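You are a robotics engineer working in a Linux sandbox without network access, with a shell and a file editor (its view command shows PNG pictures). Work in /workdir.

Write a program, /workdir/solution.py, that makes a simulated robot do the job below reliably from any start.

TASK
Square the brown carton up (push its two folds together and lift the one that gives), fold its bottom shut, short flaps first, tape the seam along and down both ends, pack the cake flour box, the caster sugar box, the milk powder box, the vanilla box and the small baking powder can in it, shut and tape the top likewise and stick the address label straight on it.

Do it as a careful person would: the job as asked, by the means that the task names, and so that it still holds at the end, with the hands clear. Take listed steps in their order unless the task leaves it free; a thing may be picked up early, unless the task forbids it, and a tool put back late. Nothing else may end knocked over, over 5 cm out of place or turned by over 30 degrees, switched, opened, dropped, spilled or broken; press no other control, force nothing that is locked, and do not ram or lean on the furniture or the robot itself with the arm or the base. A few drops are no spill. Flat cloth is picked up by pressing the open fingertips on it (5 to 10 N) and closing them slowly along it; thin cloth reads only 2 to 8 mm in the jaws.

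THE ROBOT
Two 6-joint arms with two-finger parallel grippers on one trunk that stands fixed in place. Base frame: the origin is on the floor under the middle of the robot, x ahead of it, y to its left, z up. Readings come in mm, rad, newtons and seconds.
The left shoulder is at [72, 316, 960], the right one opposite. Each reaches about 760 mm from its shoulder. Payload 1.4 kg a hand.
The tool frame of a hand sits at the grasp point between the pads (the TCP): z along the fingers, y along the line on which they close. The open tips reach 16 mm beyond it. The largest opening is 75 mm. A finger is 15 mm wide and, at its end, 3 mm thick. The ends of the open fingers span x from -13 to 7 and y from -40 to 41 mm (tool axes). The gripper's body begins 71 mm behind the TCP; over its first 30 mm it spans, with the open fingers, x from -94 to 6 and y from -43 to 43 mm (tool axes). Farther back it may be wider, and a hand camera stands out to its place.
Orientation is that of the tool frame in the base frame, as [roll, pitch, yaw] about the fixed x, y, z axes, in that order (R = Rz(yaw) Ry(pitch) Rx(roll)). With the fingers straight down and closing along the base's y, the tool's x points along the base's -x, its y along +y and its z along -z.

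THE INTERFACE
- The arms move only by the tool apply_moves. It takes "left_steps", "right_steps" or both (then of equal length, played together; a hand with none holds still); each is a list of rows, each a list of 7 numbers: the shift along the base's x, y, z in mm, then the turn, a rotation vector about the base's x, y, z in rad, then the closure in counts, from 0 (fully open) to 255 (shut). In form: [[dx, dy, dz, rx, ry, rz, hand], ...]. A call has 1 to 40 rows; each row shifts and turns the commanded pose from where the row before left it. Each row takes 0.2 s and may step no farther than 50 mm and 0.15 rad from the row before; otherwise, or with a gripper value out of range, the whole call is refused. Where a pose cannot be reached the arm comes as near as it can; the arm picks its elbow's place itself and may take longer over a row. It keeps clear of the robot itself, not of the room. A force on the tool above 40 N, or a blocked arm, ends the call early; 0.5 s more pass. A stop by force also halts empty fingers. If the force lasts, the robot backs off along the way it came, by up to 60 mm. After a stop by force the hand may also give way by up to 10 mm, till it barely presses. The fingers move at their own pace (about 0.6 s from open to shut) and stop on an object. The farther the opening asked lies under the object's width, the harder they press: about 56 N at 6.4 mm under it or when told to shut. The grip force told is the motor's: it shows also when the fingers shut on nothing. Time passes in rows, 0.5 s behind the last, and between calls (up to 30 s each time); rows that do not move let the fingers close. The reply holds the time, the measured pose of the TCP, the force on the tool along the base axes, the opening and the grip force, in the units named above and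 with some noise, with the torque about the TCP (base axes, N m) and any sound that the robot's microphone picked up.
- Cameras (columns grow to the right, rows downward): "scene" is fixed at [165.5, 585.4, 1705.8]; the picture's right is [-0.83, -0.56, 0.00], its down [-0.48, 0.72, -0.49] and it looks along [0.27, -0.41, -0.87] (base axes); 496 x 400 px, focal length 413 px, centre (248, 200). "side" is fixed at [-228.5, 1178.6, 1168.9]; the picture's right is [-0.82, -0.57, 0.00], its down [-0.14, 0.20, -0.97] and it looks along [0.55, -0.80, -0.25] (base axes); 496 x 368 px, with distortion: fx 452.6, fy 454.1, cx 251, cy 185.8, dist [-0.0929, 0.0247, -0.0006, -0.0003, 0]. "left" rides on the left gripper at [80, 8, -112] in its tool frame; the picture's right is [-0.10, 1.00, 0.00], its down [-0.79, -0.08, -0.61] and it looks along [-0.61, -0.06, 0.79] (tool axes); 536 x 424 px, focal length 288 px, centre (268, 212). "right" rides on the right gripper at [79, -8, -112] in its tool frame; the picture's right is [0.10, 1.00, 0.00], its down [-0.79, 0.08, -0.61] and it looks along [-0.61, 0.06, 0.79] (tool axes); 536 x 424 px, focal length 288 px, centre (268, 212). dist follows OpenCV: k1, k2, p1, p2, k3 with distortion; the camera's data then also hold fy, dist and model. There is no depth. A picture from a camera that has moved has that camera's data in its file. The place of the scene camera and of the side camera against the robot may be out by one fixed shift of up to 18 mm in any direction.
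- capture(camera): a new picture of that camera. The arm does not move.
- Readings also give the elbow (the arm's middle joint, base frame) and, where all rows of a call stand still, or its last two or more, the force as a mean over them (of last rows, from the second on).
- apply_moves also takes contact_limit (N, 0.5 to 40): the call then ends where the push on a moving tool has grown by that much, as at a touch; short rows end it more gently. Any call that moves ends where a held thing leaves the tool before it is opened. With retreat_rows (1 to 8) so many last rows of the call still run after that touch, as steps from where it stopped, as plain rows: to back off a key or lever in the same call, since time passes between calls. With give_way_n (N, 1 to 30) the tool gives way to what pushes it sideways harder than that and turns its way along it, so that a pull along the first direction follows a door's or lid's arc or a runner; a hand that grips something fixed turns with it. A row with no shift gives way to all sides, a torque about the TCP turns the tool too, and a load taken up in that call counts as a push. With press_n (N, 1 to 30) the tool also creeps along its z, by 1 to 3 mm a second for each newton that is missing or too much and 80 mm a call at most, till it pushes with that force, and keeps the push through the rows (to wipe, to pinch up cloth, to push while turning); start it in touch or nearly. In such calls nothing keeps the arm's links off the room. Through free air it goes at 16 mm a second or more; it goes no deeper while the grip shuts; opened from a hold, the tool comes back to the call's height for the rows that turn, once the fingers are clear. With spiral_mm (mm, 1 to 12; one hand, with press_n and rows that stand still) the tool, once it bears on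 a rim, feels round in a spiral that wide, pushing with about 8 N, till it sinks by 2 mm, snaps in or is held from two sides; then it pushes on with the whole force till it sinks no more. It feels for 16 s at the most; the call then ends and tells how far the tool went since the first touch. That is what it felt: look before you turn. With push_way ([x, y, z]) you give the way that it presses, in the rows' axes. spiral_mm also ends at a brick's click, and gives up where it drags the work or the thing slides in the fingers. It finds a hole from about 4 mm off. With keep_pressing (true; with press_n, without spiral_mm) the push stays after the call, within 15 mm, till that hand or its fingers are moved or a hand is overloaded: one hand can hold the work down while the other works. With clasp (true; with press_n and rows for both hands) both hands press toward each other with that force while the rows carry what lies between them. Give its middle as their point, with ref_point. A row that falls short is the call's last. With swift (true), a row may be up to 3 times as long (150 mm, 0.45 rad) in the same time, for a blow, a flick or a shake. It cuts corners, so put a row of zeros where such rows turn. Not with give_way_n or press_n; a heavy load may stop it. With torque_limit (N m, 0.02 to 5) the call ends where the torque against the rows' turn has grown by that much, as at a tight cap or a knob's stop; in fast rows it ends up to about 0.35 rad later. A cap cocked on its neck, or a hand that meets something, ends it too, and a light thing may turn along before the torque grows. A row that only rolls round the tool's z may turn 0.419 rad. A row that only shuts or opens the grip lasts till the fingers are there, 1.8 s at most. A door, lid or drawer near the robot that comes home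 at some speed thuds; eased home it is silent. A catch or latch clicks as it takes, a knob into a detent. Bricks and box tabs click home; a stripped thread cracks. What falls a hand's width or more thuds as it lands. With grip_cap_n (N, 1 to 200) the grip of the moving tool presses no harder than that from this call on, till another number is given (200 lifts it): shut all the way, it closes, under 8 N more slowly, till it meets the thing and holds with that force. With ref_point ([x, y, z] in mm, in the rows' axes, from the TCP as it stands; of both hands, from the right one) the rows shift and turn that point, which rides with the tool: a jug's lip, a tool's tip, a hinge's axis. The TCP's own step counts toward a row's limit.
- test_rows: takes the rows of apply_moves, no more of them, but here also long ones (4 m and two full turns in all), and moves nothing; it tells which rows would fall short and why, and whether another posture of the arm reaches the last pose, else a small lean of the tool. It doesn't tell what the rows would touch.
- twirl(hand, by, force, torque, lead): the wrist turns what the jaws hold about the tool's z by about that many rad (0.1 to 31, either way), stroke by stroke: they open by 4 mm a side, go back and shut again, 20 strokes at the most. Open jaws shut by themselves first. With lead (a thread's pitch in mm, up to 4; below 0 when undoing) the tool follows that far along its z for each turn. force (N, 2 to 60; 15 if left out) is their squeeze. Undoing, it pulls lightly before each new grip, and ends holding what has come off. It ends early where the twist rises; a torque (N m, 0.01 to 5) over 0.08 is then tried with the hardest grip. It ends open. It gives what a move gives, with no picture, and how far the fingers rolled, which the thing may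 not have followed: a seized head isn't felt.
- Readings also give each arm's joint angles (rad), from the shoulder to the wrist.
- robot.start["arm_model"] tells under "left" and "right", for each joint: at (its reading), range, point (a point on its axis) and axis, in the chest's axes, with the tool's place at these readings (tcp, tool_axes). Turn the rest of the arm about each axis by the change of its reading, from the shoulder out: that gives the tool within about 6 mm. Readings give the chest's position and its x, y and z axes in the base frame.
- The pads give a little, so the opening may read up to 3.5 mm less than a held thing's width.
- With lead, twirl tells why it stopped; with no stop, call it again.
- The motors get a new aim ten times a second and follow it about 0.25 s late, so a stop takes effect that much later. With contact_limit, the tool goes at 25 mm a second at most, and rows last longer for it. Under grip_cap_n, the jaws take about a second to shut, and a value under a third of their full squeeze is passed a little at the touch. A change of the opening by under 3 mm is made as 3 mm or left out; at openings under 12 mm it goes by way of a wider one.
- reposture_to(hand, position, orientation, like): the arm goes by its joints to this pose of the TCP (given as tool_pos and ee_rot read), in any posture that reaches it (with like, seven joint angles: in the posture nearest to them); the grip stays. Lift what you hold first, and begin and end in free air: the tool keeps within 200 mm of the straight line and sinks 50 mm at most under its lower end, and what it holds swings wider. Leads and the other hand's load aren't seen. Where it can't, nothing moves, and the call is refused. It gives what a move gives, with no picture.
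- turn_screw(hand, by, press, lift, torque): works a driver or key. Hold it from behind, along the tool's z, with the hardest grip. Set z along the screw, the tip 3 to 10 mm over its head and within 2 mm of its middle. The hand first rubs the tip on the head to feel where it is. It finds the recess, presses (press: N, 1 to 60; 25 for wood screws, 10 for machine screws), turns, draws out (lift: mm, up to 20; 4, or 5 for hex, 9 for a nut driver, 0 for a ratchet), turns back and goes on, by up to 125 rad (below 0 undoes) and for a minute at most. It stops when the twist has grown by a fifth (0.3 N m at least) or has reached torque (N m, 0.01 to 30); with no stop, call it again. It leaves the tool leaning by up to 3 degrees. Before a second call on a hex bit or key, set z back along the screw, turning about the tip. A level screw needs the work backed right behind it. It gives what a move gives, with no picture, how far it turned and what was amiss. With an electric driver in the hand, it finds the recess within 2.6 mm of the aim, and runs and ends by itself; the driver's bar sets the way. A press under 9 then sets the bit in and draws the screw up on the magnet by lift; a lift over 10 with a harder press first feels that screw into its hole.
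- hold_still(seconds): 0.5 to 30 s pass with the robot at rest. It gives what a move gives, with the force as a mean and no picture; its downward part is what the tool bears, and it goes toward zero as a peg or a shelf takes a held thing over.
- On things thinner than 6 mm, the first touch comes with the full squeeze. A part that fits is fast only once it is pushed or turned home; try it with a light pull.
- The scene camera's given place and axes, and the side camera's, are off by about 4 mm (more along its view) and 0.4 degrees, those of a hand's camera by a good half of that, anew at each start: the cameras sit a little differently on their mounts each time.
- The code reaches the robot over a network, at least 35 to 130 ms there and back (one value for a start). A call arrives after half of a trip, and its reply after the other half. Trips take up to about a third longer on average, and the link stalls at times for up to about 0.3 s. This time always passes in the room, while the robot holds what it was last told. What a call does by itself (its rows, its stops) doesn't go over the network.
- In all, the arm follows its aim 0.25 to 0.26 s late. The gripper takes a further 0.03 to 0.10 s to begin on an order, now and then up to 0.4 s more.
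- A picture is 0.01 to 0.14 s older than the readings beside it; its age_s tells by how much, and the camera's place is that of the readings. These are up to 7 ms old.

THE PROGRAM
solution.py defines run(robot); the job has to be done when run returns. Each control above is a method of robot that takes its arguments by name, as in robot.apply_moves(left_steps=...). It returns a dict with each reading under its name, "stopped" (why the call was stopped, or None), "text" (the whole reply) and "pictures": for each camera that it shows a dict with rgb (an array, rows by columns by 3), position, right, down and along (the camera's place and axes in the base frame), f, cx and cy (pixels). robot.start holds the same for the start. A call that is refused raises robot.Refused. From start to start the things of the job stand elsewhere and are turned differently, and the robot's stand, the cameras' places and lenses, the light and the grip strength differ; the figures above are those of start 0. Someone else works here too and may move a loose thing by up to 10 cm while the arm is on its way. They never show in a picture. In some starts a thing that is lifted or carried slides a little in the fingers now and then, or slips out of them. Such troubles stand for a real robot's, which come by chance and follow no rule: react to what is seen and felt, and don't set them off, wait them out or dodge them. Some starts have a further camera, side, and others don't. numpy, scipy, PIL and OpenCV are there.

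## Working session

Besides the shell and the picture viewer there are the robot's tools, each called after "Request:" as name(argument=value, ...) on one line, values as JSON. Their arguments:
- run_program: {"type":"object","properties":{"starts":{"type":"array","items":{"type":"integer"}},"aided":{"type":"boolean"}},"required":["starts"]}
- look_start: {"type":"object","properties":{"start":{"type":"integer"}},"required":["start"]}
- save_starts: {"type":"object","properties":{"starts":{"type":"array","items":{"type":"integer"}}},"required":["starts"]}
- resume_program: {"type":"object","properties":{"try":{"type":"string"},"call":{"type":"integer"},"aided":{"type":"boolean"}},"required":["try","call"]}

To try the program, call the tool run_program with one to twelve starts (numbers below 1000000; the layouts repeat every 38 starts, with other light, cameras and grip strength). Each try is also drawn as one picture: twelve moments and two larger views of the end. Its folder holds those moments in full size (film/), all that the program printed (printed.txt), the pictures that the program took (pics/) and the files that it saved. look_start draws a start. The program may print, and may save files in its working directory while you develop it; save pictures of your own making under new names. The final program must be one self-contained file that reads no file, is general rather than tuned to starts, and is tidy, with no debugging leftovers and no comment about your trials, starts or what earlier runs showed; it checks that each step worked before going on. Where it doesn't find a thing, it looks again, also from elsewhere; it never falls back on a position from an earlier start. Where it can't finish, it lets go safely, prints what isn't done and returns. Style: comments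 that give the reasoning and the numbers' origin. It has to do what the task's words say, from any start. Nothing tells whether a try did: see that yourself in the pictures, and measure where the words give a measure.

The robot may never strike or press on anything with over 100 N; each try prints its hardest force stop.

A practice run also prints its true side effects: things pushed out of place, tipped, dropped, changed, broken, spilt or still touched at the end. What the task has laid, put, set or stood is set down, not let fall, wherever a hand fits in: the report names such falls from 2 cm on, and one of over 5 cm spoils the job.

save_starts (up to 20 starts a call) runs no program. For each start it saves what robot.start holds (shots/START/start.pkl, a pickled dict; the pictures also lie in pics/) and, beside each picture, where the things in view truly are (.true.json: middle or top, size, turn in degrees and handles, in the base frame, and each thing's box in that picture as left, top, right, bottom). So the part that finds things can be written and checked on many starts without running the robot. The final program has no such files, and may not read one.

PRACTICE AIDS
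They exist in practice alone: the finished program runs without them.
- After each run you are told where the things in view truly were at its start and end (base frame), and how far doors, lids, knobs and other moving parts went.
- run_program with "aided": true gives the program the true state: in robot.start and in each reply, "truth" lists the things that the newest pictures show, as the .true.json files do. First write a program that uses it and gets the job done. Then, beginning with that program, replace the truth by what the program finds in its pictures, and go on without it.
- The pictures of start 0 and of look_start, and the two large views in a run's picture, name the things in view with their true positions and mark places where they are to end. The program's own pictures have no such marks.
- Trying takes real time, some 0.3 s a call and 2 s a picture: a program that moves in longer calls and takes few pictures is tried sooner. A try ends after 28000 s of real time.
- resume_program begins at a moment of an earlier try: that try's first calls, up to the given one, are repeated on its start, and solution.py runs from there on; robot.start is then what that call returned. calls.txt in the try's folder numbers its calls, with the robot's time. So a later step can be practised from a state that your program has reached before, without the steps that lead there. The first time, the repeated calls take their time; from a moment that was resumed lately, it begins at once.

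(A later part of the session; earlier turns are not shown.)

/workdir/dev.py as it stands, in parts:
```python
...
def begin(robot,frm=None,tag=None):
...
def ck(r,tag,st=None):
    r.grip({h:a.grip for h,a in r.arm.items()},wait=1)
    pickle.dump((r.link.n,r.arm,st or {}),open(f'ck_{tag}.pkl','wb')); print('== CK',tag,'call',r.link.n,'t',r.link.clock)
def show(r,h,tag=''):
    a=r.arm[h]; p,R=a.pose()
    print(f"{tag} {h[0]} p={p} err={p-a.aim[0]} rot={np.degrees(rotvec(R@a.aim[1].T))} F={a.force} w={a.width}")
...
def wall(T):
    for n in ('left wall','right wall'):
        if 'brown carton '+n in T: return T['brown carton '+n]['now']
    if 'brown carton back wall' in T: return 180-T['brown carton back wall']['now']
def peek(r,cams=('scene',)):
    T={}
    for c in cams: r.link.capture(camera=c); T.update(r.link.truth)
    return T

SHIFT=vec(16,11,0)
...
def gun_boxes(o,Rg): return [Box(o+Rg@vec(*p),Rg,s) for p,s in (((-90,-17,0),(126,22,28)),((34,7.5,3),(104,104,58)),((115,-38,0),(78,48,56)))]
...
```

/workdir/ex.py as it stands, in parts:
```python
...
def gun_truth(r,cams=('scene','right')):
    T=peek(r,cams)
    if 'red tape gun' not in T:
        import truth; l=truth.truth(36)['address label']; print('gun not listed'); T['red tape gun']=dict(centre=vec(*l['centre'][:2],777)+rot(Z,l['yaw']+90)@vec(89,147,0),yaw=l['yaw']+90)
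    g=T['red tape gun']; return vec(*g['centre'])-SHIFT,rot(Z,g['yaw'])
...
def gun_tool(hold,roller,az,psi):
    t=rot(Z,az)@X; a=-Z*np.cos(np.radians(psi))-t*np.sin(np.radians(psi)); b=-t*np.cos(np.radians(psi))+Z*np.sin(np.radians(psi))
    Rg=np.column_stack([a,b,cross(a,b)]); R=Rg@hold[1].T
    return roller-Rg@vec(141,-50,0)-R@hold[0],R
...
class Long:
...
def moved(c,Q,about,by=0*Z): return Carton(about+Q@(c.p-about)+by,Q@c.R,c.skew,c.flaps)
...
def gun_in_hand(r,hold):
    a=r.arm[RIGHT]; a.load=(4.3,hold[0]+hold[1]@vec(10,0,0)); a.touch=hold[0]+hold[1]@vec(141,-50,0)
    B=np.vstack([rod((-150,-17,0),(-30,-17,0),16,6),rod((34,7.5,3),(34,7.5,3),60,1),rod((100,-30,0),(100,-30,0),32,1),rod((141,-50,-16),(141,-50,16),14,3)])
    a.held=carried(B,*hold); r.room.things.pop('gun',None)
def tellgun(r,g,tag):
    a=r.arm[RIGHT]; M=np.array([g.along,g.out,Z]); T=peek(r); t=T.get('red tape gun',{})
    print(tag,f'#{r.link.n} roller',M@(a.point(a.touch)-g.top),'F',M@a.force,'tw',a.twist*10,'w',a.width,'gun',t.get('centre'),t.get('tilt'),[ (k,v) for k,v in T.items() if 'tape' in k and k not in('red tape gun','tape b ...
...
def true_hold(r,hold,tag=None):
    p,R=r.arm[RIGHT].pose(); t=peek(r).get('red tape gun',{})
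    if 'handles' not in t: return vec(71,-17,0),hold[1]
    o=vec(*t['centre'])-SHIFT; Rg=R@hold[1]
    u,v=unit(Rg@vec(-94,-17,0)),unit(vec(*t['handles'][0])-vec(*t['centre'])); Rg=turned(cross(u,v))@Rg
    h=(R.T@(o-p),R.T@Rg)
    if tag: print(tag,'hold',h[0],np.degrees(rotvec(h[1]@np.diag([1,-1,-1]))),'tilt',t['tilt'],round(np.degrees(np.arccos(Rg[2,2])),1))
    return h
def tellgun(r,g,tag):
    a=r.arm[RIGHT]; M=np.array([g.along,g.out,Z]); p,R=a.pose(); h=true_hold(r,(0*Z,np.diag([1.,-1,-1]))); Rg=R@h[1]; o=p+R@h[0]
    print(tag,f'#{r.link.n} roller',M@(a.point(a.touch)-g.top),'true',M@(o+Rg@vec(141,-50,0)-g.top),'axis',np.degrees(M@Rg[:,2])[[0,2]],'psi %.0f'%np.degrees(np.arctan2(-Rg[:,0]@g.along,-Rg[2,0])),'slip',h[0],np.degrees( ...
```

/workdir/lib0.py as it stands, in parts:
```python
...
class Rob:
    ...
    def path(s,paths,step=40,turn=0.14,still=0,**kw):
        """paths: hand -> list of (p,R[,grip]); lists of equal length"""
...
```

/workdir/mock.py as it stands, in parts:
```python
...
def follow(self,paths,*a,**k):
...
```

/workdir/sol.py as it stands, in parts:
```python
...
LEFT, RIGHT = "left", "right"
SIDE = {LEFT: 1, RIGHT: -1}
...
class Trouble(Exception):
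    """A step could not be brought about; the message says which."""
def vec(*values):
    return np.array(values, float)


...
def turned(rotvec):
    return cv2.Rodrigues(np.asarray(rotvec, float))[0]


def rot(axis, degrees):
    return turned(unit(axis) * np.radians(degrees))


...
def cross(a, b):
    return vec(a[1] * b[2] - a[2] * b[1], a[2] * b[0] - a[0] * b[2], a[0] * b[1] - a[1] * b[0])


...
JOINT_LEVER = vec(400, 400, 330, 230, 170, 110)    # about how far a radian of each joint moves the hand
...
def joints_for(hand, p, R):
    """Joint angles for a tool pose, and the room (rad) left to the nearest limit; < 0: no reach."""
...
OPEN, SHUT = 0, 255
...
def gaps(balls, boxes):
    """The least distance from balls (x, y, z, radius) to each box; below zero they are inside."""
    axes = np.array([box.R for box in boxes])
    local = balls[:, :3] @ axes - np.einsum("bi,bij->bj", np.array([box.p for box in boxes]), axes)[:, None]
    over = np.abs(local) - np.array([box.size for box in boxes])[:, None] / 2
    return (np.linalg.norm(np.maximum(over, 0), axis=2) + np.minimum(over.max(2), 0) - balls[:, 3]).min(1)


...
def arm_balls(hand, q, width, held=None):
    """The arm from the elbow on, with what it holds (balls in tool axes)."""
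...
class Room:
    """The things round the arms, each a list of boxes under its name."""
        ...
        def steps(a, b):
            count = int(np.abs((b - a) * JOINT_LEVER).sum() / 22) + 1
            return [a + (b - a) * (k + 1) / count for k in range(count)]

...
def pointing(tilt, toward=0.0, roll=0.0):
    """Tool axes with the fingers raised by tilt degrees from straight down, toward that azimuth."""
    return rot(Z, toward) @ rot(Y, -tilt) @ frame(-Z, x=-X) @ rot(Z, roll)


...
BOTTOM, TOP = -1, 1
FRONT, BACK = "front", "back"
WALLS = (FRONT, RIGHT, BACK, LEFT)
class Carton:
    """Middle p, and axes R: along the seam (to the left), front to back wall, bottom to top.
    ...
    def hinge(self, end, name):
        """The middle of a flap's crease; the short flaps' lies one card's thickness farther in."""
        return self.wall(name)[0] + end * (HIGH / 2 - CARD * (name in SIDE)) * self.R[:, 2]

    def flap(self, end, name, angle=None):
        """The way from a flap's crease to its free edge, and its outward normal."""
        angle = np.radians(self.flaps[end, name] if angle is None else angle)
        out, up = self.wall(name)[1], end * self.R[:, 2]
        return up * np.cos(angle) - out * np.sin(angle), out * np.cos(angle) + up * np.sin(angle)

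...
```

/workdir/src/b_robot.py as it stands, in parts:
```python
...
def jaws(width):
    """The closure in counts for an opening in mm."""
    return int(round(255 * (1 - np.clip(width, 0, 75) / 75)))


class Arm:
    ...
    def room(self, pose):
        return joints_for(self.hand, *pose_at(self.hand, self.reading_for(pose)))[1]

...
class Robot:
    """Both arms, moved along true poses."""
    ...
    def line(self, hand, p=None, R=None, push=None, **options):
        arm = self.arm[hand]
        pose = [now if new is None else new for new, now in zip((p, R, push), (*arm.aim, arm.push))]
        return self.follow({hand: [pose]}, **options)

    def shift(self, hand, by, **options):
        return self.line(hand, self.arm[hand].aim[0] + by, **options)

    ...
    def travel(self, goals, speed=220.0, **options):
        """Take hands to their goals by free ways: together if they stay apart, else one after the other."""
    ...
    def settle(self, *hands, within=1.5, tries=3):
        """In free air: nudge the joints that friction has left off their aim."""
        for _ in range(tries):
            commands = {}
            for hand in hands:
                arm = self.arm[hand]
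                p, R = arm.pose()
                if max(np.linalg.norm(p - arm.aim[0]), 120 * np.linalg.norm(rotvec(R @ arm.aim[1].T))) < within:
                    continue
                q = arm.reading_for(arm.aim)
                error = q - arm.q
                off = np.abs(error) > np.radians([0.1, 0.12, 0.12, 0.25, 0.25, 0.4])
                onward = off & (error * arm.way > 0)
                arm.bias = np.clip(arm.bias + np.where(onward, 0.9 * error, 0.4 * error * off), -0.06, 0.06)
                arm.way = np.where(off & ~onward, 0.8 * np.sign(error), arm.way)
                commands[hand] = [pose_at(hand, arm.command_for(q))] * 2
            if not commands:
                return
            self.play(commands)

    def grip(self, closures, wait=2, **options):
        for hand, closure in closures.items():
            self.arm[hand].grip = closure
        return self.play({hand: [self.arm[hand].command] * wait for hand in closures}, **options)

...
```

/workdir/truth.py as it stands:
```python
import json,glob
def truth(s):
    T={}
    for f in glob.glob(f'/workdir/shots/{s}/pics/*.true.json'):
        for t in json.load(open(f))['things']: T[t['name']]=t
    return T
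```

```bash
cd /workdir && cat dev.py mock.py build.py solution.py; cat runs/057_start36/log.txt | tail -60
```

```text
import sys,pickle,os,glob,time,copy
import numpy as np
np.set_printoptions(precision=1,suppress=True,linewidth=170)
import sol
from sol import *
KNOWN=('clock','left_','right_','chest','left joints allow','right joints allow')
class Link:
    def __init__(s,robot,n=0): s.r=robot; s.start=robot.start; s.n=n; s.truth={}; s.clock=robot.start.get('clock',0)
    def __getattr__(s,name):
        f=getattr(s.r,name)
        def call(**kw):
            r=f(**kw); s.n+=1; s.clock=r.get('clock',s.clock)
            if r.get('truth'): s.truth={t['name']:t for t in r['truth']}
            if name!='capture':
                x=[l for l in r['text'].split('\n') if not l.startswith(KNOWN)]
                if x: print('   !',s.n,name,' | '.join(x)[:230])
            return r
        return call
def begin(robot,frm=None,tag=None):
    sys.stdout=open('log.txt','w',buffering=1)
    if frm is None:
        r=Robot(Link(robot)); furnish(r); return r,{}
    d=sorted(glob.glob(f'/workdir/runs/{frm}*'))[-1]
    n,arms,st=pickle.load(open(f'{d}/ck_{tag}.pkl','rb'))
    L=Link(robot,n); r=Robot.__new__(Robot); r.link=L; r.arm=arms; r.reading=robot.start
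    for h,a in arms.items():
        for k,val in Arm(h,pickle.load(open('/workdir/shots/0/start.pkl','rb'))).__dict__.items(): a.__dict__.setdefault(k,val)
        if isinstance(a.push,tuple): a.push,a.touch=a.push
        if h+'_tool_pos' in robot.start:
            old=a.read_pose[0]; a.read(robot.start)
            if np.linalg.norm(old-a.read_pose[0])>2: print('RESUME MISMATCH',h,old,a.read_pose[0])
            assert np.linalg.norm(old-a.read_pose[0])<8
    r.room=Room(); furnish(r)
    if 'c' in st: r.room.things['carton']=st['c'].boxes()
    return r,st
def ck(r,tag,st=None):
    r.grip({h:a.grip for h,a in r.arm.items()},wait=1)
    pickle.dump((r.link.n,r.arm,st or {}),open(f'ck_{tag}.pkl','wb')); print('== CK',tag,'call',r.link.n,'t',r.link.clock)
def show(r,h,tag=''):
    a=r.arm[h]; p,R=a.pose()
    print(f"{tag} {h[0]} p={p} err={p-a.aim[0]} rot={np.degrees(rotvec(R@a.aim[1].T))} F={a.force} w={a.width}")
def state(r,tag='',cams=('scene',)):
    T={}
    for c in cams: r.link.capture(camera=c); T.update(r.link.truth)
    c=T.get('brown carton',{}); ins=T.get('brown carton inside',{})
    print(tag,f'#{r.link.n} carton',c.get('centre'),c.get('yaw'),c.get('tilt'),'in',ins.get('top'),' '.join(''.join(w[0] for w in n.split()[2:])+'=%g'%t['now'] for n,t in sorted(T.items()) if 'now' in t))
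    return T

_look=Robot.look
def look(self,hand,*a,**k):
    v=_look(self,hand,*a,**k); v.truth=dict(getattr(self.link,'truth',{})); v.tool=self.arm[hand].pose(); v.n=getattr(self.link,'n',0)
    pickle.dump(v,open(f'view_{v.n:04d}.pkl','wb')); return v
Robot.look=look

_send=Robot.send
def send(self,rows,**k):
    ok=_send(self,rows,**k)
    with open('lag.pkl','ab') as f:
        for h in rows:
            a=self.arm[h]; pickle.dump((h,a.q,joints_for(h,*a.command)[0],a.force,a.twist),f)
    return ok
Robot.send=send

def wall(T):
    for n in ('left wall','right wall'):
        if 'brown carton '+n in T: return T['brown carton '+n]['now']
    if 'brown carton back wall' in T: return 180-T['brown carton back wall']['now']
def peek(r,cams=('scene',)):
    T={}
    for c in cams: r.link.capture(camera=c); T.update(r.link.truth)
    return T

SHIFT=vec(16,11,0)
def carton_truth(r,guess,cams=('scene',),tag=''):
    T=peek(r,cams); obs=[]
    c=copy.deepcopy(guess); w=wall(T)
    if w is not None: c.skew=w
    for n,t in T.items():
        k=n.split()
        if n.endswith('flap'): key=(TOP if k[3]=='top' else BOTTOM,k[2]); c.flaps[key]=t['now']; obs.append((key,vec(*t['pivot'])-SHIFT))
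    def res(x):
        d=Carton(x[:3],turned(x[3:6])@guess.R,c.skew); o=[d.hinge(*k)+1.75*d.wall(k[1])[1]-p for k,p in obs]
        f=d.wall(FRONT)[0]-1.75*d.R[:,1]
        if 'brown carton' in T: o.append(f-vec(*T['brown carton']['centre'])+SHIFT)
        if 'brown carton inside' in T: o.append(f+76.5*d.R[:,1]-44.5*d.R[:,2]-vec(*T['brown carton inside']['top'])+SHIFT)
        return np.r_[np.ravel(o),x[3:6]*.5]
    s=least_squares(res,np.r_[guess.p,0,0,0]); c.p,c.R=s.x[:3],turned(s.x[3:6])@guess.R
    print(tag,f'#{r.link.n} p',c.p,'along az %.0f el %.0f'%(np.degrees(np.arctan2(c.R[1,0],c.R[0,0])),np.degrees(np.arcsin(c.R[2,0]))),'top pitch %.0f'%np.degrees(np.arctan2(c.R[2,2],c.R[:,2]@cross(c.R[:,0],Z))),'skew',c.skew if w is not None else '?',' '.join(f"{'t' if k[0]>0 else 'b'}{k[1][0]}={c.flaps[k]:.0f}" for k,_ in obs if abs(c.flaps[k])>1),'res %.1f/%d'%(np.abs(s.fun).max(),len(obs)))
    r.room.things['carton']=c.boxes()
    return c

def gun_boxes(o,Rg): return [Box(o+Rg@vec(*p),Rg,s) for p,s in (((-90,-17,0),(126,22,28)),((34,7.5,3),(104,104,58)),((115,-38,0),(78,48,56)))]
def furnish(r,n=36):
    import truth; T=truth.truth(n); th=r.room.things
    for k,t in T.items():
        if k.endswith(('box','can')): th[k]=[Box(vec(*t['centre'])-SHIFT,rot(Z,t['yaw']),t['size'])]
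    l=T['address label']; p,R=vec(*l['centre'])-SHIFT,rot(Z,l['yaw']); G=R@rot(Z,90)
    th['feeder']=[Box(p*[1,1,0]+784*Z+18*G[:,0],G,(155,120,80))]
    th['gun']=gun_boxes(p*[1,1,0]+G@vec(89,147,777),G)
    th['leaflet']=[Box((760,70,850),np.eye(3),(200,420,220))]
# dry run of solution.py: the arms go exactly where they are aimed; catches reach and python errors
import sys,os,pickle,runpy,traceback,time
sys.path.insert(0,'/workdir')
import dev,sol,numpy as np
from sol import *
st=pickle.load(open('/workdir/shots/36/start.pkl','rb'))
import truth; TR=list(truth.truth(36).values())
l=truth.truth(36)['address label']; TR.append(dict(name='red tape gun',centre=vec(*l['centre'][:2],777)+rot(Z,l['yaw']+90)@vec(89,147,0),yaw=l['yaw']+90))
class Fake:
    start={k:v for k,v in st.items() if not k.endswith('tool_pos')}
    def capture(s,camera): return dict(st,truth=TR,text='')
    def hold_still(s,**k): return dict(text="")
def send(self,rows,**k):
    for h in rows:
        a=self.arm[h]; a.q=a.reading_for(a.aim); a.read_pose=pose_at(h,a.q); a.width=75*(1-a.grip/255); PATH.append((h,a.aim,a.width))
    ROWS.append(len(rows[h]))
    return True
PATH=[]; ROWS=[]
def ct(r,g,*a,**k): print(k.get('tag')); r.room.things['carton']=g.boxes(); return g
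dev.carton_truth=ct
sol.Robot.send=send
_f=sol.Robot.follow
def follow(self,paths,*a,**k):
    worst={}
    for i in range(len(next(iter(paths.values())))):
        B={h:(arm.balls(joints_for(h,*paths[h][i][:2])[0]) if h in paths else arm.balls()) for h,arm in self.arm.items()}
        for h in paths:
            for n,b in self.room.things.items(): worst[h[0]+'|'+n]=min(worst.get(h[0]+'|'+n,99),gaps(B[h],b).min())
        worst['l|r']=min(worst.get('l|r',99),apartness(B[LEFT],B[RIGHT]))
    w={k:round(v) for k,v in worst.items() if v<(12 if 'carton' not in k else 5)}
    if w: print('   near',sys._getframe(1).f_code.co_name,sys._getframe(1).f_lineno,w)
    return _f(self,paths,*a,**k)
sol.Robot.follow=follow
os.makedirs('/tmp/mock',exist_ok=True); os.chdir('/tmp/mock'); out=sys.stdout; t=time.time()
try: runpy.run_path('/workdir/solution.py')['run'](Fake()); print('MOCK OK calls',len(ROWS),'robot s',round(sum(ROWS)*.2+len(ROWS)*.6),'cpu',round(time.time()-t,1),file=out)
except Exception: print(''.join(traceback.format_exc().splitlines(True)[-14:]),file=out)
if len(sys.argv)>1: print(open('log.txt').read(),file=out)
import glob,sys
src='\n\n'.join(open(f).read().rstrip('\n')+'\n' for f in sorted(glob.glob('/workdir/src/*.py')))
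open('/workdir/sol.py','w').write(src)
if len(sys.argv)>1: open('/workdir/solution.py','w').write(src)
import sys; sys.path.insert(0,'/workdir')
from ex import *
def run(robot):
    r,st=begin(robot,'053','ready'); c=st['c']; R=r.arm[RIGHT]; L=r.arm[LEFT]; r.room.things.pop('gun')
    hold=st['hold']=(vec(65.3,-12,5),rot(Y,-7.1)@np.diag([1.,-1,-1])); gun_in_hand(r,hold)
    g=Long(c,BOTTOM); az=np.degrees(np.arctan2(g.along[1],g.along[0])); al=g.along
    G=lambda s,z,psi,fs=0,fz=0:(*gun_tool(hold,g.top+s*al+z*Z,az,psi),fs*al+fz*Z)
    for psi,F in ((-55,1),(-55,2),(-55,3),(-55,4.5),(-35,6),(-15,6),(-45,6)):
        print('--- psi',psi,'F',F)
        r.follow({RIGHT:[G(-145,-45,psi)]},speed=100,wait=1)
        r.follow({RIGHT:[G(-125,-45,psi),G(-125,-45,psi,F)]},speed=40,wait=2); tellgun(r,g,'wall')
        r.follow({RIGHT:[G(-125,-10,psi,F,.2*F)]},speed=40,wait=1); tellgun(r,g,'up')
        r.follow({RIGHT:[G(-127,-10,psi),G(-215,-10,psi)]},speed=100,wait=1)
    r.follow({RIGHT:[G(-150,40,-10),G(-100,35,10)]},speed=100,wait=1)
    r.follow({RIGHT:[G(-100,14,10),G(-100,14,10,0,-5)]},speed=40,wait=1); tellgun(r,g,'top')
    r.follow({RIGHT:[G(-20,14,10,1,-5)]},speed=60,wait=1); tellgun(r,g,'mid')
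    for psi,z in ((-20,15),(-35,16),(-45,17),(-52,18),(-58,21),(-64,24)):
        r.follow({RIGHT:[G(-20,z,psi)]},speed=60,wait=1); tellgun(r,g,'psi%d'%psi)
    r.follow({RIGHT:[G(-10,45,-60)]},speed=60,wait=1); tellgun(r,g,'lift')
--- psi -55 F 1
wall #223 roller [-125.2   -0.9  -55. ] true [-126.9    1.3  -56.6] axis [-0.9  0.9] psi -56 slip [ 64.  -13.8  10.6] [-6.1 -0.2] F [-5.2  3.4 -6.1]
up #225 roller [-125.4    0.5  -17.7] true [-127.5    2.9  -18.1] axis [-0.7  0.3] psi -56 slip [ 63.1 -13.4  10.2] [-6.3 -0.1] F [-1.3 -1.1 -7.1]
--- psi -55 F 2
wall #229 roller [-125.1   -0.3  -54.1] true [-127.4    1.7  -54.6] axis [-1.1  0.6] psi -56 slip [ 63.  -13.6  10.3] [-6.1 -0.1] F [-5.8  3.8 -6.2]
up #231 roller [-125.3    2.2  -17.7] true [-127.1    3.7  -19.1] axis [-1. -0.] psi -56 slip [ 63.8 -13.8   9.8] [-6.1 -0.2] F [-1.7 -1.5 -7.3]
--- psi -55 F 3
wall #235 roller [-124.7   -1.2  -53.2] true [-127.2    0.6  -55.7] axis [-1.2  0.5] psi -56 slip [ 63.5 -14.2  10.2] [-6.1 -0.6] F [-6.6  4.  -6.1]
up #237 roller [-125.3    0.5  -15. ] true [-127.7    1.   -17.7] axis [-1.5  0.2] psi -56 slip [ 63.9 -14.5   9.5] [-5.8 -0.5] F [-4.2 -0.6 -8.4]
--- psi -55 F 4.5
wall #241 roller [-124.7   -0.3  -53.8] true [-126.9    1.1  -54.6] axis [-0.9  0.8] psi -56 slip [ 63.3 -13.7   9.7] [-6.1 -0.1] F [-7.5  3.5 -6.6]
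   ! 242 apply_moves heard: rip
up #243 roller [-125.1    2.7  -14.5] true [-126.9    4.5  -16.2] axis [-0.7 -0.2] psi -56 slip [ 64.  -13.9   9.8] [-6.3 -0.3] F [-4.3 -0.8 -7.2]
   ! 244 apply_moves heard: snap
--- psi -35 F 6
wall #247 roller [-123.5    0.1  -53. ] true [-127.    -0.9  -54.9] axis [-1.5  1.2] psi -36 slip [ 64.3 -15.2   7.9] [-5.9 -0.4] F [-8.4  4.  -4.4]
   ! 248 apply_moves heard: rip
up #249 roller [-122.8    3.3  -12.7] true [-126.7    3.1  -16.2] axis [-1.2 -0.2] psi -36 slip [ 64.8 -15.5   7.9] [-6.3 -0.8] F [-5.6 -0.8 -8.2]
   ! 250 apply_moves heard: snap
--- psi -15 F 6
wall #253 roller [-122.4    2.   -49.8] true [-128.     2.3  -52.4] axis [-1.5  0.4] psi -15 slip [ 65.3 -16.4   7.3] [-6.7 -0.8] F [-8.   4.5 -4.1]
   ! 254 apply_moves heard: rip
up #255 roller [-122.2    4.9  -10.1] true [-125.2    4.3  -11. ] axis [-1.5 -0.5] psi -16 slip [ 65.  -14.6   6.7] [-6.6 -0.3] F [-6.6 -1.3 -6.7]
   ! 256 apply_moves heard: snap
--- psi -45 F 6
wall #259 roller [-123.2    0.5  -55.4] true [-127.5    0.4  -59.2] axis [-1.2  1.3] psi -45 slip [ 63.7 -15.6   8.9] [-5.8 -0.9] F [-8.9  3.8 -5.1]
   ! 260 apply_moves heard: rip
up #261 roller [-123.3    3.7  -13.4] true [-125.2    4.2  -16. ] axis [-0.9  0.1] psi -46 slip [ 65.1 -14.6   8.6] [-6.2 -0.3] F [-5.5 -0.5 -6.9]
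   ! 262 apply_moves heard: snap
   ! 264 apply_moves heard: rip
top #265 roller [-88.5   7.5  14.2] true [-92.7   6.   13.9] axis [-1.7 -0.6] psi 10 slip [ 65.2 -13.5   5.3] [-6.8 -1.1] F [0.1 2.5 5.2]
   ! 266 apply_moves heard: rip, rip
mid #267 roller [-8.3  3.1 15.4] true [-14.9   1.   13.9] axis [-2.  -0.5] psi 10 slip [ 66.8 -15.4   4. ] [-7.1 -1.3] F [-2.1 -4.5 -0.5]
psi-20 #269 roller [-16.5   2.2  18. ] true [-17.3   2.6  16.3] axis [-1.4 -0.8] psi -20 slip [ 65.4 -10.5   6.7] [-7.  -1.2] F [ 0.6 -0.  -1. ]
psi-35 #271 roller [-17.4   1.6  17. ] true [-17.5   1.6  14.7] axis [-1.4 -0.5] psi -35 slip [ 66.  -11.2   7.8] [-6.5 -1. ] F [ 1.3  0.7 -1.7]
psi-45 #273 roller [-20.2   1.   21. ] true [-19.    1.3  18.8] axis [-1.5 -0.6] psi -45 slip [ 66.8 -11.3   8.5] [-6.3 -0.6] F [-0.3 -0.1 -1.3]
psi-52 #275 roller [-24.6   6.9  29.4] true [-24.2   6.2  29. ] axis [-0.9 -2.2] psi -52 slip [ 65.1 -10.9   8.2] [-5.9 -0.5] F [ 0.5 -0.1 -0.1]
psi-58 #277 roller [-26.7   9.   37.7] true [-27.9   9.4  36. ] axis [-0.2 -3.2] psi -57 slip [ 64.1 -12.1   8.4] [-6.2 -0.9] F [-1.7  0.4 -0.1]
psi-64 #279 roller [-31.7  12.4  44.4] true [-33.3  12.7  44.6] axis [ 0.5 -4.1] psi -63 slip [ 63.  -11.5   8.5] [-6.1 -0.5] F [-2.5 -0.1  0.6]
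lift #281 roller [-15.3  10.2  50.3] true [-15.8   9.5  46.7] axis [-0.4 -2.2] psi -60 slip [ 65.8 -14.    8. ] [-5.9 -0.6] F [-1.3 -0.1 -5.9]
```

```bash
cd /workdir
ls -la --time-style=full-iso runs/008_start3 runs/008_start36 | grep -E "calls|printed|log" ; ls runs | tail -8; sed -n 1,12p runs/051_start36/log.txt; grep -n "turn\|gripped\|pivoted" -A1 runs/051_start36/log.txt | head -20; python3 -c "
import truth
for k,t in truth.truth(36).items(): print(k,{a:b for a,b in t.items() if a not in('name','box')})"
```

```text
-rw-r--r--  1 agent agent     3888 1970-01-01 00:00:00.000000000 +0000 calls.txt
-rw-r--r--  1 agent agent        0 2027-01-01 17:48:29.835944416 +0000 log.txt
-rw-r--r--  1 agent agent        0 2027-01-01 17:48:29.433160217 +0000 printed.txt
-rw-r--r--  1 agent agent     3886 1970-01-01 00:00:00.000000000 +0000 calls.txt
-rw-r--r--  1 agent agent        0 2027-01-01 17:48:29.815944415 +0000 log.txt
-rw-r--r--  1 agent agent        0 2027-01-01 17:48:29.071396278 +0000 printed.txt
050_start36
051_start36
052_start36
053_start36
054_start36
055_start36
056_start36
057_start36
z63 #165 p [431.   36.9 866.3] along az 119 el 0 top pitch -90 skew 89.1 bb=26 bl=87 bf=46 br=86 tb=2 res 0.6/6
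 l p=[ 444.9  130.5 1002. ] err=[-1.4  0.5 -1.8] rot=[ 1.   1.2 -0.4] F=[-0.2 -1.3  1.9] w=0.0
z50 #167 p [444.3  43.2 870.2] along az 118 el -0 top pitch -93 skew 89.8 bl=87 bb=49 bf=46 br=87 res 0.4/5
 l p=[441.8 129.1 982.3] err=[-3.4 -0.4 -8.1] rot=[ 1.5  2.1 -0.9] F=[-1.4  0.8  7.8] w=0.0
z36 #169 p [452.9  48.1 864.3] along az 118 el 0 top pitch -91 skew 89.7 bl=88 bb=64 bf=62 br=88 tb=18 res 0.6/6
 l p=[438.8 128.2 962.8] err=[ -5.4  -0.7 -13.6] rot=[ 2.6  3.  -1.2] F=[ 0.  -1.9 11.3] w=0.0
z18 #171 p [444.1  45.3 865.5] along az 119 el 0 top pitch -90 skew 87.9 bl=90 bb=86 bf=82 br=90 tb=12 res 0.7/6
 l p=[433.7 129.9 937.1] err=[ -9.    1.8 -21.3] rot=[ 3.2  4.5 -1.5] F=[ 0.4  0.8 11. ] w=0.0
z0 #173 p [444.9  45.6 865.5] along az 119 el 0 top pitch -90 skew 87.9 bl=90 bb=90 bf=85 br=90 tb=12 res 0.6/6
 l p=[434.2 129.1 933.5] err=[-7.1  1.8 -6.9] rot=[ 3.   3.4 -1.4] F=[-0.1 -2.1 17.1] w=0.0
z-2 #175 p [444.8  45.6 865.5] along az 119 el 0 top pitch -90 skew 87.9 bl=90 bb=90 bf=85 br=90 tb=12 res 0.6/6
 l p=[433.8 130.6 932.4] err=[-7.4  3.3 -6. ] rot=[ 3.1  3.5 -1.3] F=[-0.1 -1.1 21. ] w=0.0
21:gripped r p=[ 390.6 -296.5  777.8] err=[1.1 1.  0.8] rot=[-0.2 -0.4  0. ] F=[ 0.5 -0.8  4.2] w=21.9
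22:turn -48
23:pivoted r p=[ 401.6 -212.4  778.4] err=[-1.6 -2.4  1.4] rot=[-0.4  0.4  0.7] F=[-3.5 -2.1  0. ] w=21.9
24-[ 465. -252.  777.] [ 465.5 -250.1  777. ] [  0.   0. -45.]
25:gripped r p=[ 402.4 -213.8  776.3] err=[ 0.3 -0.7 -0.7] rot=[ 0.  -0.6  0.2] F=[-1.2  0.   2.9] w=21.9
26-(array([ 71.4, -16.9,  -0.1]), array([[ 1.,  0.,  0.],
brown carton {'centre': [423.0, 95.0, 742.0], 'size': [220.0, 101.0, 4.0], 'yaw': -88.0, 'tilt': 0, 'foot_top_z': [740.0, 743.0]}
cake flour box {'centre': [457.0, 333.0, 764.0], 'size': [110.0, 55.0, 40.0], 'yaw': -170.0, 'tilt': 0, 'foot_top_z': [744.0, 784.0]}
brown carton inside {'top': [379.0, 94.0, 818.0], 'size': [208.0, 138.0], 'yaw': -88.0}
caster sugar box {'centre': [442.0, 417.0, 761.0], 'size': [90.0, 50.0, 35.0], 'yaw': -170.0, 'tilt': 0, 'foot_top_z': [744.0, 779.0]}
milk powder box {'centre': [472.0, 500.0, 759.0], 'size': [70.0, 45.0, 30.0], 'yaw': -170.0, 'tilt': 0, 'foot_top_z': [744.0, 774.0]}
vanilla box {'centre': [455.0, 566.0, 758.0], 'size': [75.0, 30.0, 28.0], 'yaw': -170.0, 'tilt': 0, 'foot_top_z': [744.0, 772.0]}
small baking powder can {'centre': [365.0, 514.0, 764.0], 'size': [50.0, 50.0, 40.0], 'yaw': -170.0, 'tilt': 0, 'foot_top_z': [744.0, 784.0]}
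address label {'centre': [393.0, -417.0, 823.0], 'size': [76.0, 114.0, 0.0], 'yaw': -88.0, 'tilt': 0, 'foot_top_z': [822.0, 824.0]}
brown carton back bottom flap {'centre': [338.0, -57.0, 751.0], 'handles': [[310.0, -94.0, 751.0]], 'moves': 'turns', 'axis': [0.03, -1.0, 0.0], 'pivot': [377.0, -56.0, 751.0], 'now': 0.0, 'shut_open': [90.0, 0.0]}
brown carton front bottom flap {'centre': [334.0, 92.0, 742.0], 'handles': [[304.0, 127.0, 742.0]], 'moves': 'turns', 'axis': [-0.03, 1.0, 0.0], 'pivot': [373.0, 93.0, 742.0], 'now': 0.0, 'shut_open': [90.0, 0.0]}
brown carton left bottom flap {'centre': [337.0, 128.0, 748.0], 'handles': [[308.0, 103.0, 749.0]], 'moves': 'turns', 'axis': [0.03, -1.0, 0.03], 'pivot': [376.0, 129.0, 748.0], 'now': 0.0, 'shut_open': [90.0, 0.0]}
brown carton back wall {'centre': [427.0, -55.0, 751.0], 'moves': 'turns', 'axis': [-1.0, -0.03, 0.0], 'pivot': [430.0, -165.0, 749.0], 'now': 178.0, 'shut_open': [90.0, 0.0]}
brown carton left wall {'centre': [422.0, 130.0, 748.0], 'moves': 'turns', 'axis': [-1.0, -0.03, 0.0], 'pivot': [424.0, 55.0, 749.0], 'now': 2.0, 'shut_open': [90.0, 0.0]}
brown carton back top flap {'centre': [516.0, -53.0, 751.0], 'handles': [[546.0, -52.0, 751.0]], 'moves': 'turns', 'axis': [-0.03, 1.0, 0.0], 'pivot': [478.0, -54.0, 751.0], 'now': 0.0, 'shut_open': [90.0, 0.0]}
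brown carton front top flap {'centre': [512.0, 97.0, 742.0], 'handles': [[542.0, 98.0, 742.0]], 'moves': 'turns', 'axis': [0.03, -1.0, 0.0], 'pivot': [474.0, 96.0, 742.0], 'now': 0.0, 'shut_open': [90.0, 0.0]}
brown carton left top flap {'centre': [507.0, 132.0, 748.0], 'handles': [[537.0, 133.0, 748.0]], 'moves': 'turns', 'axis': [-0.03, 1.0, -0.03], 'pivot': [469.0, 131.0, 748.0], 'now': 0.0, 'shut_open': [90.0, 0.0]}
```

```bash
cd /workdir
cat >> dev.py <<'E'

def relabel(c,k):
    # k: 0 same, 1 half turn about the top axis, 2 about the seam, 3 about the across axis
    S=np.diag([(1,1,1),(-1,-1,1),(1,-1,-1),(-1,1,-1)][k]).astype(float)
    sw={FRONT:BACK,BACK:FRONT,LEFT:RIGHT,RIGHT:LEFT}
    m=lambda e,w:(e*int(S[2,2]),sw[w] if (S[0,0] if w in SIDE else S[1,1])<0 else w)
    return Carton(c.p,c.R@S,c.skew if k<2 else 180-c.skew,{m(*key):v for key,v in c.flaps.items()})
def see(r,guess,tag='',cams=('scene',)):
    T=peek(r,cams); w=wall(T); best=None
    for k in range(4):
        c=relabel(guess,k); obs=[]
        if w is not None: c.skew=w
        for n,t in T.items():
            q=n.split()
            if n.endswith('flap'): key=(TOP if q[3]=='top' else BOTTOM,q[2]); c.flaps[key]=t['now']; obs.append((key,vec(*t['pivot'])-SHIFT,vec(*t['axis'])))
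        def res(x):
            d=Carton(x[:3],turned(x[3:6])@c.R,c.skew); o=[d.hinge(*key)+1.75*d.wall(key[1])[1]-p for key,p,_ in obs]
            o+=[60*(cross(*d.flap(*key,0)[::-1])-a) for key,_,a in obs]
            f=d.wall(FRONT)[0]-1.75*d.R[:,1]
            if 'brown carton' in T: o.append(f-vec(*T['brown carton']['centre'])+SHIFT)
            return np.r_[np.ravel(o),x[3:6]*.5]
        s=least_squares(res,np.r_[c.p,0,0,0]); cost=np.linalg.norm(s.x[3:6])+np.abs(s.fun).max()/20
        if best is None or cost<best[0]: best=(cost,relabel(Carton(s.x[:3],turned(s.x[3:6])@c.R,c.skew,c.flaps),k),np.abs(s.fun).max(),len(obs))
    c=best[1]
    print(tag,f'#{r.link.n} p',c.p,'az %.0f el %.0f'%(np.degrees(np.arctan2(c.R[1,0],c.R[0,0])),np.degrees(np.arcsin(c.R[2,0]))),'pitch %.0f'%np.degrees(np.arctan2(c.R[2,2],c.R[:,2]@cross(c.R[:,0],Z))),'skew',c.skew if w is not None else '?',' '.join(f"{'t' if k[0]>0 else 'b'}{k[1][0]}={v:.0f}" for k,v in c.flaps.items() if abs(v)>1),'res %.1f/%d'%best[2:])
    r.room.things['carton']=c.boxes()
    return c
E
cat > ex2.py <<'E'
from ex import *
import truth
def azimuth(v): return np.degrees(np.arctan2(v[1],v[0]))
TURNS=[pointing(t,a,k) for t in (0,15,30,45,60) for a in (range(0,360,30) if t else [0]) for k in range(0,360,30)]
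TIP=np.array([(x,y,16.) for x in (-13,7) for y in (-3,3)])
def poke_pose(p,normal,R): return p-R@TIP[np.argmin(TIP@(normal@R))],R
def poke_plan(r,h,spots):
    # spots: (point, outward normal, carton boxes)
    fixed=r.room.boxes(but=('carton',)); total=None; steps=[]
    for p,n,boxes in spots:
        found=[]
        for R in TURNS:
            if R[:,2]@n>0.1: continue
            P=poke_pose(p,n,R); q,room=joints_for(h,*P)
            if room<.12: continue
            B=arm_balls(h,q,0); far=np.linalg.norm(B[:,:3]-p,axis=1); B[:,3]+=np.minimum(.12*far,16); B=B[far>26]
            gap=gaps(B,boxes+fixed).min()
            if gap>0: found.append((P,q,60*max(0,.4-room)+6*max(0,4-gap)))
        if not found: raise Trouble(f'no way for the {h} fingers to {np.round(p)}')
        Q,cost=np.array([f[1] for f in found])*JOINT_LEVER,np.array([f[2] for f in found])
        if total is None: total,before=cost,None
        else:
            M=total[None]+(cdist(Q,last)/20)**2; before=M.argmin(1); total=M.min(1)+cost
        steps.append((found,before)); last=Q
    k=total.argmin(); way=[]
    for found,before in steps[::-1]:
        way.insert(0,found[k][0]); k=before[k] if before is not None else None
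    return way
def yaw_stroke(r,c,deg,goal):
    # two fingertips turn the carton by deg (ccw) and take its middle to goal
    walls=[w for w in WALLS]; best=None
    for w in walls:
        m,n,_,wd=c.wall(w); p=m+3.5*n-cross(Z,n)*-1*0
        t=cross(Z,n); p=m+3.5*n+(-t)*(wd/2-22)+22*Z
        score=abs((azimuth(p-c.p)+deg/2+90+180)%360-180)
        if best is None or score<best[0]: best=(score,p-c.p,n)
    _,d,n=best; ts=np.linspace(0,1,int(abs(deg)/14)+2)
    cs=[moved(c,rot(Z,deg*t),c.p,t*(vec(*goal,c.p[2])-c.p)) for t in ts]; ways={}; ns={}
    for h in SIDE:
        F=rot(Z,90+90*SIDE[h]); ns[h]=[rot(Z,deg*t)@F@n for t in ts]
        ways[h]=poke_plan(r,h,[(k.p+rot(Z,deg*t)@F@d,m,k.boxes()) for t,k,m in zip(ts,cs,ns[h])])
        print(h,[np.round(np.degrees(joints_for(h,*P)[0][3:])).tolist() for P in ways[h]])
        r.arm[h].grip=SHUT
    off=lambda i,g,z=0:{h:(ways[h][i][0]+g*ns[h][i]+z*Z,ways[h][i][1]) for h in SIDE}
    r.travel(off(0,20)); r.settle(*SIDE,tries=1)
    r.follow({h:ways[h]+[off(-1,20)[h]] for h in SIDE},speed=70,wait=1)
    return see(r,cs[-1],'turned %d'%deg)
def strip(r,c,hold,to=113):
    g=Long(c,BOTTOM); az=azimuth(g.along); al=g.along; L=r.arm[LEFT]
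    G=lambda s,z,psi,fs=0,fz=0:(*gun_tool(hold,g.top+s*al+z*Z,az,psi),fs*al+fz*Z)
    r.travel({RIGHT:G(-150,-45,-35)[:2]}); r.settle(RIGHT,tries=2); tellgun(r,g,'by wall')
    r.follow({RIGHT:[G(-125,-45,-35),G(-125,-45,-35,6)]},speed=40,wait=2); tellgun(r,g,'wall')
    r.follow({RIGHT:[G(-125,0,-25,6,1)]},speed=40,wait=1); tellgun(r,g,'up')
    r.follow({RIGHT:[G(-129,0,-25),G(-134,24,-10),G(-112,28,5)]},speed=60,wait=1); r.settle(RIGHT,tries=1); tellgun(r,g,'over')
    r.follow({RIGHT:[G(-112,14,5),G(-112,14,5,0,-5)]},speed=40,wait=1); tellgun(r,g,'top')
    r.follow({RIGHT:[G(-15,14,10,1,-5)]},speed=60,wait=1); tellgun(r,g,'mid')
    p,R=L.aim; r.follow({LEFT:[(p,R,0*Z),(p+40*Z+40*al,R)]},speed=100); r.travel({LEFT:PARK[LEFT]}); see(r,c,'left off')
    r.follow({RIGHT:[G(to-8,14,10,1,-5)]},speed=60,wait=1); tellgun(r,g,'end')
    r.follow({RIGHT:[G(to-8,16,10),G(to-8,50,0),G(to-20,115,-20)]},speed=100,wait=1); return see(r,c,'taped')
PARK={LEFT:(vec(330,500,990),pointing(20,10)),RIGHT:(vec(330,-440,990),pointing(20,-10))}
def put_gun(r,G,hold):
    a=r.arm[RIGHT]; R=G[1]@hold[1].T; p=G[0]-R@hold[0]
    r.travel({RIGHT:(p+60*Z,R)}); r.line(RIGHT,p+14*Z,wait=1); r.settle(RIGHT,tries=2); show(r,RIGHT,'over board')
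    r.line(RIGHT,p-2*Z,speed=40,wait=1); show(r,RIGHT,'down'); a.load=(0,0*Z)
    r.line(RIGHT,p,speed=40,wait=1); r.grip({RIGHT:jaws(50)},wait=3); a.held=None; r.shift(RIGHT,90*Z)
    G2=gun_truth(r); r.room.things['gun']=gun_boxes(*G2); print('gun',G2[0],azimuth(G2[1][:,0]),'meant',G[0],azimuth(G[1][:,0])); return G2
E
cat > solution.py <<'E'
import sys; sys.path.insert(0,'/workdir')
from ex2 import *
def run(robot):
    r,st=begin(robot,'053','ready'); c=st['c']; r.room.things.pop('gun')
    hold=st['hold']=(vec(65.3,-12,5),rot(Y,-7.1)@np.diag([1.,-1,-1])); gun_in_hand(r,hold)
    c=st['c']=strip(r,c,hold)
    hold=true_hold(r,hold,'now') if __debug__ else hold
    st['G']=put_gun(r,(vec(465,-252,777),rot(Z,-45)),hold); ck(r,'strip1',st)
    c=yaw_stroke(r,c,80,(430,40)); c=yaw_stroke(r,c,(120-azimuth(c.R[:,0]))%180,(430,40))
    st['c']=relabel(c,1); ck(r,'yawed',st)
E
python3 -O mock.py 1 2>&1 | tail -60
```

```text
Traceback (most recent call last):
  File "/workdir/mock.py", line 35, in <module>
    try: runpy.run_path('/workdir/solution.py')['run'](Fake()); print('MOCK OK calls',len(ROWS),'robot s',round(sum(ROWS)*.2+len(ROWS)*.6),'cpu',round(time.time()-t,1),file=out)
         ~~~~~~~~~~~~~~~~~~~~~~~~~~~~~~~~~~~~~~~~~~~~~^^^^^^^^
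  File "/workdir/solution.py", line 9, in run
    c=yaw_stroke(r,c,80,(430,40)); c=yaw_stroke(r,c,(120-azimuth(c.R[:,0]))%180,(430,40))
  File "/workdir/ex2.py", line 41, in yaw_stroke
    ways[h]=poke_plan(r,h,[(k.p+rot(Z,deg*t)@F@d,m,k.boxes()) for t,k,m in zip(ts,cs,ns[h])])
            ~~~~~~~~~^^^^^^^^^^^^^^^^^^^^^^^^^^^^^^^^^^^^^^^^^^^^^^^^^^^^^^^^^^^^^^^^^^^^^^^^
  File "/workdir/ex2.py", line 19, in poke_plan
    if not found: raise Trouble(f'no way for the {h} fingers to {np.round(p)}')
                  ^^^^^^^^^^^^^^^^^^^^^^^^^^^^^^^^^^^^^^^^^^^^^^^^^^^^^^^^^^^^^
sol.Trouble: no way for the left fingers to [408. 119. 765.]

by wall #221 roller [-149.7   -0.3  -45. ] true [-151.6  -23.4  -51.1] axis [-4.1  5.8] psi -35 slip [ 71. -17.   0.] [0. 0.] F [ 3.4 -3.2 -3.3]
   near strip 52 {'r|carton': -3}
wall #222 roller [-124.6   -0.5  -45. ] true [-126.5  -23.6  -51.1] axis [-4.2  5.8] psi -35 slip [ 71. -17.   0.] [0. 0.] F [ 3.4 -3.2 -3.3]
   near strip 53 {'r|carton': -3}
up #223 roller [-124.6   -0.4   -0.1] true [-127.5  -23.5   -5.8] axis [-3.1  6.5] psi -25 slip [ 71. -17.   0.] [0. 0.] F [ 3.4 -3.2 -3.3]
   near strip 54 {'r|carton': 1}
over #224 roller [-112.    -0.2   27.9] true [-117.4  -23.3   24.4] axis [0.6 7.1] psi 5 slip [ 71. -17.   0.] [0. 0.] F [ 3.4 -3.2 -3.3]
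   near strip 55 {'r|carton': -3}
top #225 roller [-112.     0.1   14.2] true [-117.3  -23.    10.6] axis [0.6 7. ] psi 5 slip [ 71. -17.   0.] [0. 0.] F [ 3.4 -3.2 -3.3]
   near strip 56 {'r|carton': -3}
mid #226 roller [-14.9   0.1  14.2] true [-20.5 -23.   11.1] axis [1.2 6.9] psi 10 slip [ 71. -17.   0.] [0. 0.] F [ 3.4 -3.2 -3.3]
   near strip 57 {'l|carton': 0}
left off #227 p [409.4   8.9 746.4] az 92 el -0 pitch -0 skew 2.0 br=90 res 0.8/6
end #228 roller [105.1   0.1  14.2] true [ 99.5 -23.   11.1] axis [1.3 6.9] psi 10 slip [ 71. -17.   0.] [0. 0.] F [ 3.4 -3.2 -3.3]
taped #229 p [409.4   8.9 746.4] az 92 el -0 pitch -0 skew 2.0 br=90 res 0.8/6
   near travel 352 {'r|carton': -3}
   near line 327 {'r|table': -6, 'r|carton': -13}
over board r p=[ 409.8 -214.5  787.8] err=[-0.5 -0.3 -0.1] rot=[-0.1  0.1 -0. ] F=[-4.5  1.3 -3.3] w=0.0
   near line 327 {'r|table': -22, 'r|carton': -14}
down r p=[ 409.8 -214.5  771.8] err=[-0.5 -0.3 -0.1] rot=[-0.1  0.1 -0. ] F=[-4.5  1.3 -3.3] w=0.0
   near line 327 {'r|table': -20, 'r|carton': -14}
gun [ 460.8 -278.   777. ] 2.0 meant [ 465. -252.  777.] -45.0
== CK strip1 call 231 t 0.0
```

```bash
cd /workdir && sed -i "s/^dev.carton_truth=ct/dev.carton_truth=ct; dev.see=lambda r,g,tag='',**k:ct(r,g,tag=tag)/" mock.py && python3 -O mock.py 1 2>&1 | tail -22
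```

```text
up #223 roller [-124.6   -0.4   -0.1] true [-127.5  -23.5   -5.8] axis [-3.1  6.5] psi -25 slip [ 71. -17.   0.] [0. 0.] F [ 3.4 -3.2 -3.3]
   near strip 54 {'r|carton': 1}
over #224 roller [-112.    -0.2   27.9] true [-117.4  -23.3   24.4] axis [0.6 7.1] psi 5 slip [ 71. -17.   0.] [0. 0.] F [ 3.4 -3.2 -3.3]
   near strip 55 {'r|carton': -3}
top #225 roller [-112.     0.1   14.2] true [-117.3  -23.    10.6] axis [0.6 7. ] psi 5 slip [ 71. -17.   0.] [0. 0.] F [ 3.4 -3.2 -3.3]
   near strip 56 {'r|carton': -3}
mid #226 roller [-14.9   0.1  14.2] true [-20.5 -23.   11.1] axis [1.2 6.9] psi 10 slip [ 71. -17.   0.] [0. 0.] F [ 3.4 -3.2 -3.3]
   near strip 57 {'l|carton': 0}
left off
   near strip 58 {'r|carton': -3}
end #227 roller [105.1   0.1  14.2] true [ 99.5 -23.   11.1] axis [1.3 6.9] psi 10 slip [ 71. -17.   0.] [0. 0.] F [ 3.4 -3.2 -3.3]
   near strip 59 {'r|carton': -1}
taped
   near line 327 {'r|table': -6}
over board r p=[ 409.8 -214.5  787.8] err=[-0.5 -0.3 -0.1] rot=[-0.1  0.1 -0. ] F=[-4.5  1.3 -3.3] w=0.0
   near line 327 {'r|table': -22}
down r p=[ 409.8 -214.5  771.8] err=[-0.5 -0.3 -0.1] rot=[-0.1  0.1 -0. ] F=[-4.5  1.3 -3.3] w=0.0
   near line 327 {'r|table': -20}
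gun [ 460.8 -278.   777. ] 2.0 meant [ 465. -252.  777.] -45.0
== CK strip1 call 229 t 0.0
left [[-29.0, 73.0, 20.0], [-29.0, 76.0, 21.0], [-27.0, 84.0, -4.0], [-27.0, 96.0, -27.0], [-26.0, 110.0, -48.0], [-25.0, 116.0, -44.0], [-24.0, 120.0, -40.0]]
```

```bash
cd /workdir && python3 -O mock.py 2>&1 | tail -6; cat > /tmp/t.py <<'E'
import sys; sys.path.insert(0,'/workdir')
from ex2 import *
r=Robot.__new__(Robot); r.room=Room()
def test(ctr,az0,deg,dz=22,zc=866):
    c=Carton(vec(*ctr,zc),rot(Z,az0)@np.diag([1.,-1,-1]),90,{(e,w):90*(e==BOTTOM) for e in (BOTTOM,TOP) for w in WALLS}); best=None
    for w in WALLS:
        m,n,_,wd=c.wall(w); t=cross(Z,n); p=m+3.5*n+np.sign(deg)*(-t)*(wd/2-22)+dz*Z
        score=abs((azimuth(p-c.p)+deg/2+90+180)%360-180)
        if best is None or score<best[0]: best=(score,p-c.p,n)
    _,d,n=best; out=''
    for h in SIDE:
        F=rot(Z,90+90*SIDE[h]); out+=' '+h[0]+':'
        for t in np.linspace(0,1,7):
            Q=rot(Z,deg*t); k=moved(c,Q,c.p)
            try: poke_plan(r,h,[(k.p+Q@F@d,Q@F@n,k.boxes())]); out+='+'
            except Trouble: out+='-'
    print(ctr,az0,deg,round(azimuth(d)),round(azimuth(n)),out)
for ctr in ((430,40),(400,0),(380,-30)):
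    for a,d in ((120,80),(20,100),(120,-100),(20,-80)): test(ctr,a,d)
E
python3 /tmp/t.py
```

```text
            ~~~~~~~~~^^^^^^^^^^^^^^^^^^^^^^^^^^^^^^^^^^^^^^^^^^^^^^^^^^^^^^^^^^^^^^^^^^^^^^^^
  File "/workdir/ex2.py", line 19, in poke_plan
    if not found: raise Trouble(f'no way for the {h} fingers to {np.round(p)}')
                  ^^^^^^^^^^^^^^^^^^^^^^^^^^^^^^^^^^^^^^^^^^^^^^^^^^^^^^^^^^^^^
sol.Trouble: no way for the right fingers to [548.   1. 888.]

(430, 40) 120 80 -85 -60  l:+++++++ r:+++++--
(430, 40) 20 100 -118 -70  l:+++++++ r:+++++--
(430, 40) 120 -100 -35 -60  l:+++++++ r:+++++++
(430, 40) 20 -80 -22 -70  l:+++++++ r:+++++++
(400, 0) 120 80 -85 -60  l:+++++++ r:+++++--
(400, 0) 20 100 -118 -70  l:+++++++ r:+++++--
(400, 0) 120 -100 -35 -60  l:+++++++ r:+++++++
(400, 0) 20 -80 -22 -70  l:+++++++ r:+++++++
(380, -30) 120 80 -85 -60  l:+++++++ r:+++++--
(380, -30) 20 100 -118 -70  l:+++++++ r:+++++--
(380, -30) 120 -100 -35 -60  l:+++++++ r:+++++++
(380, -30) 20 -80 -22 -70  l:+++++++ r:+++++++
```

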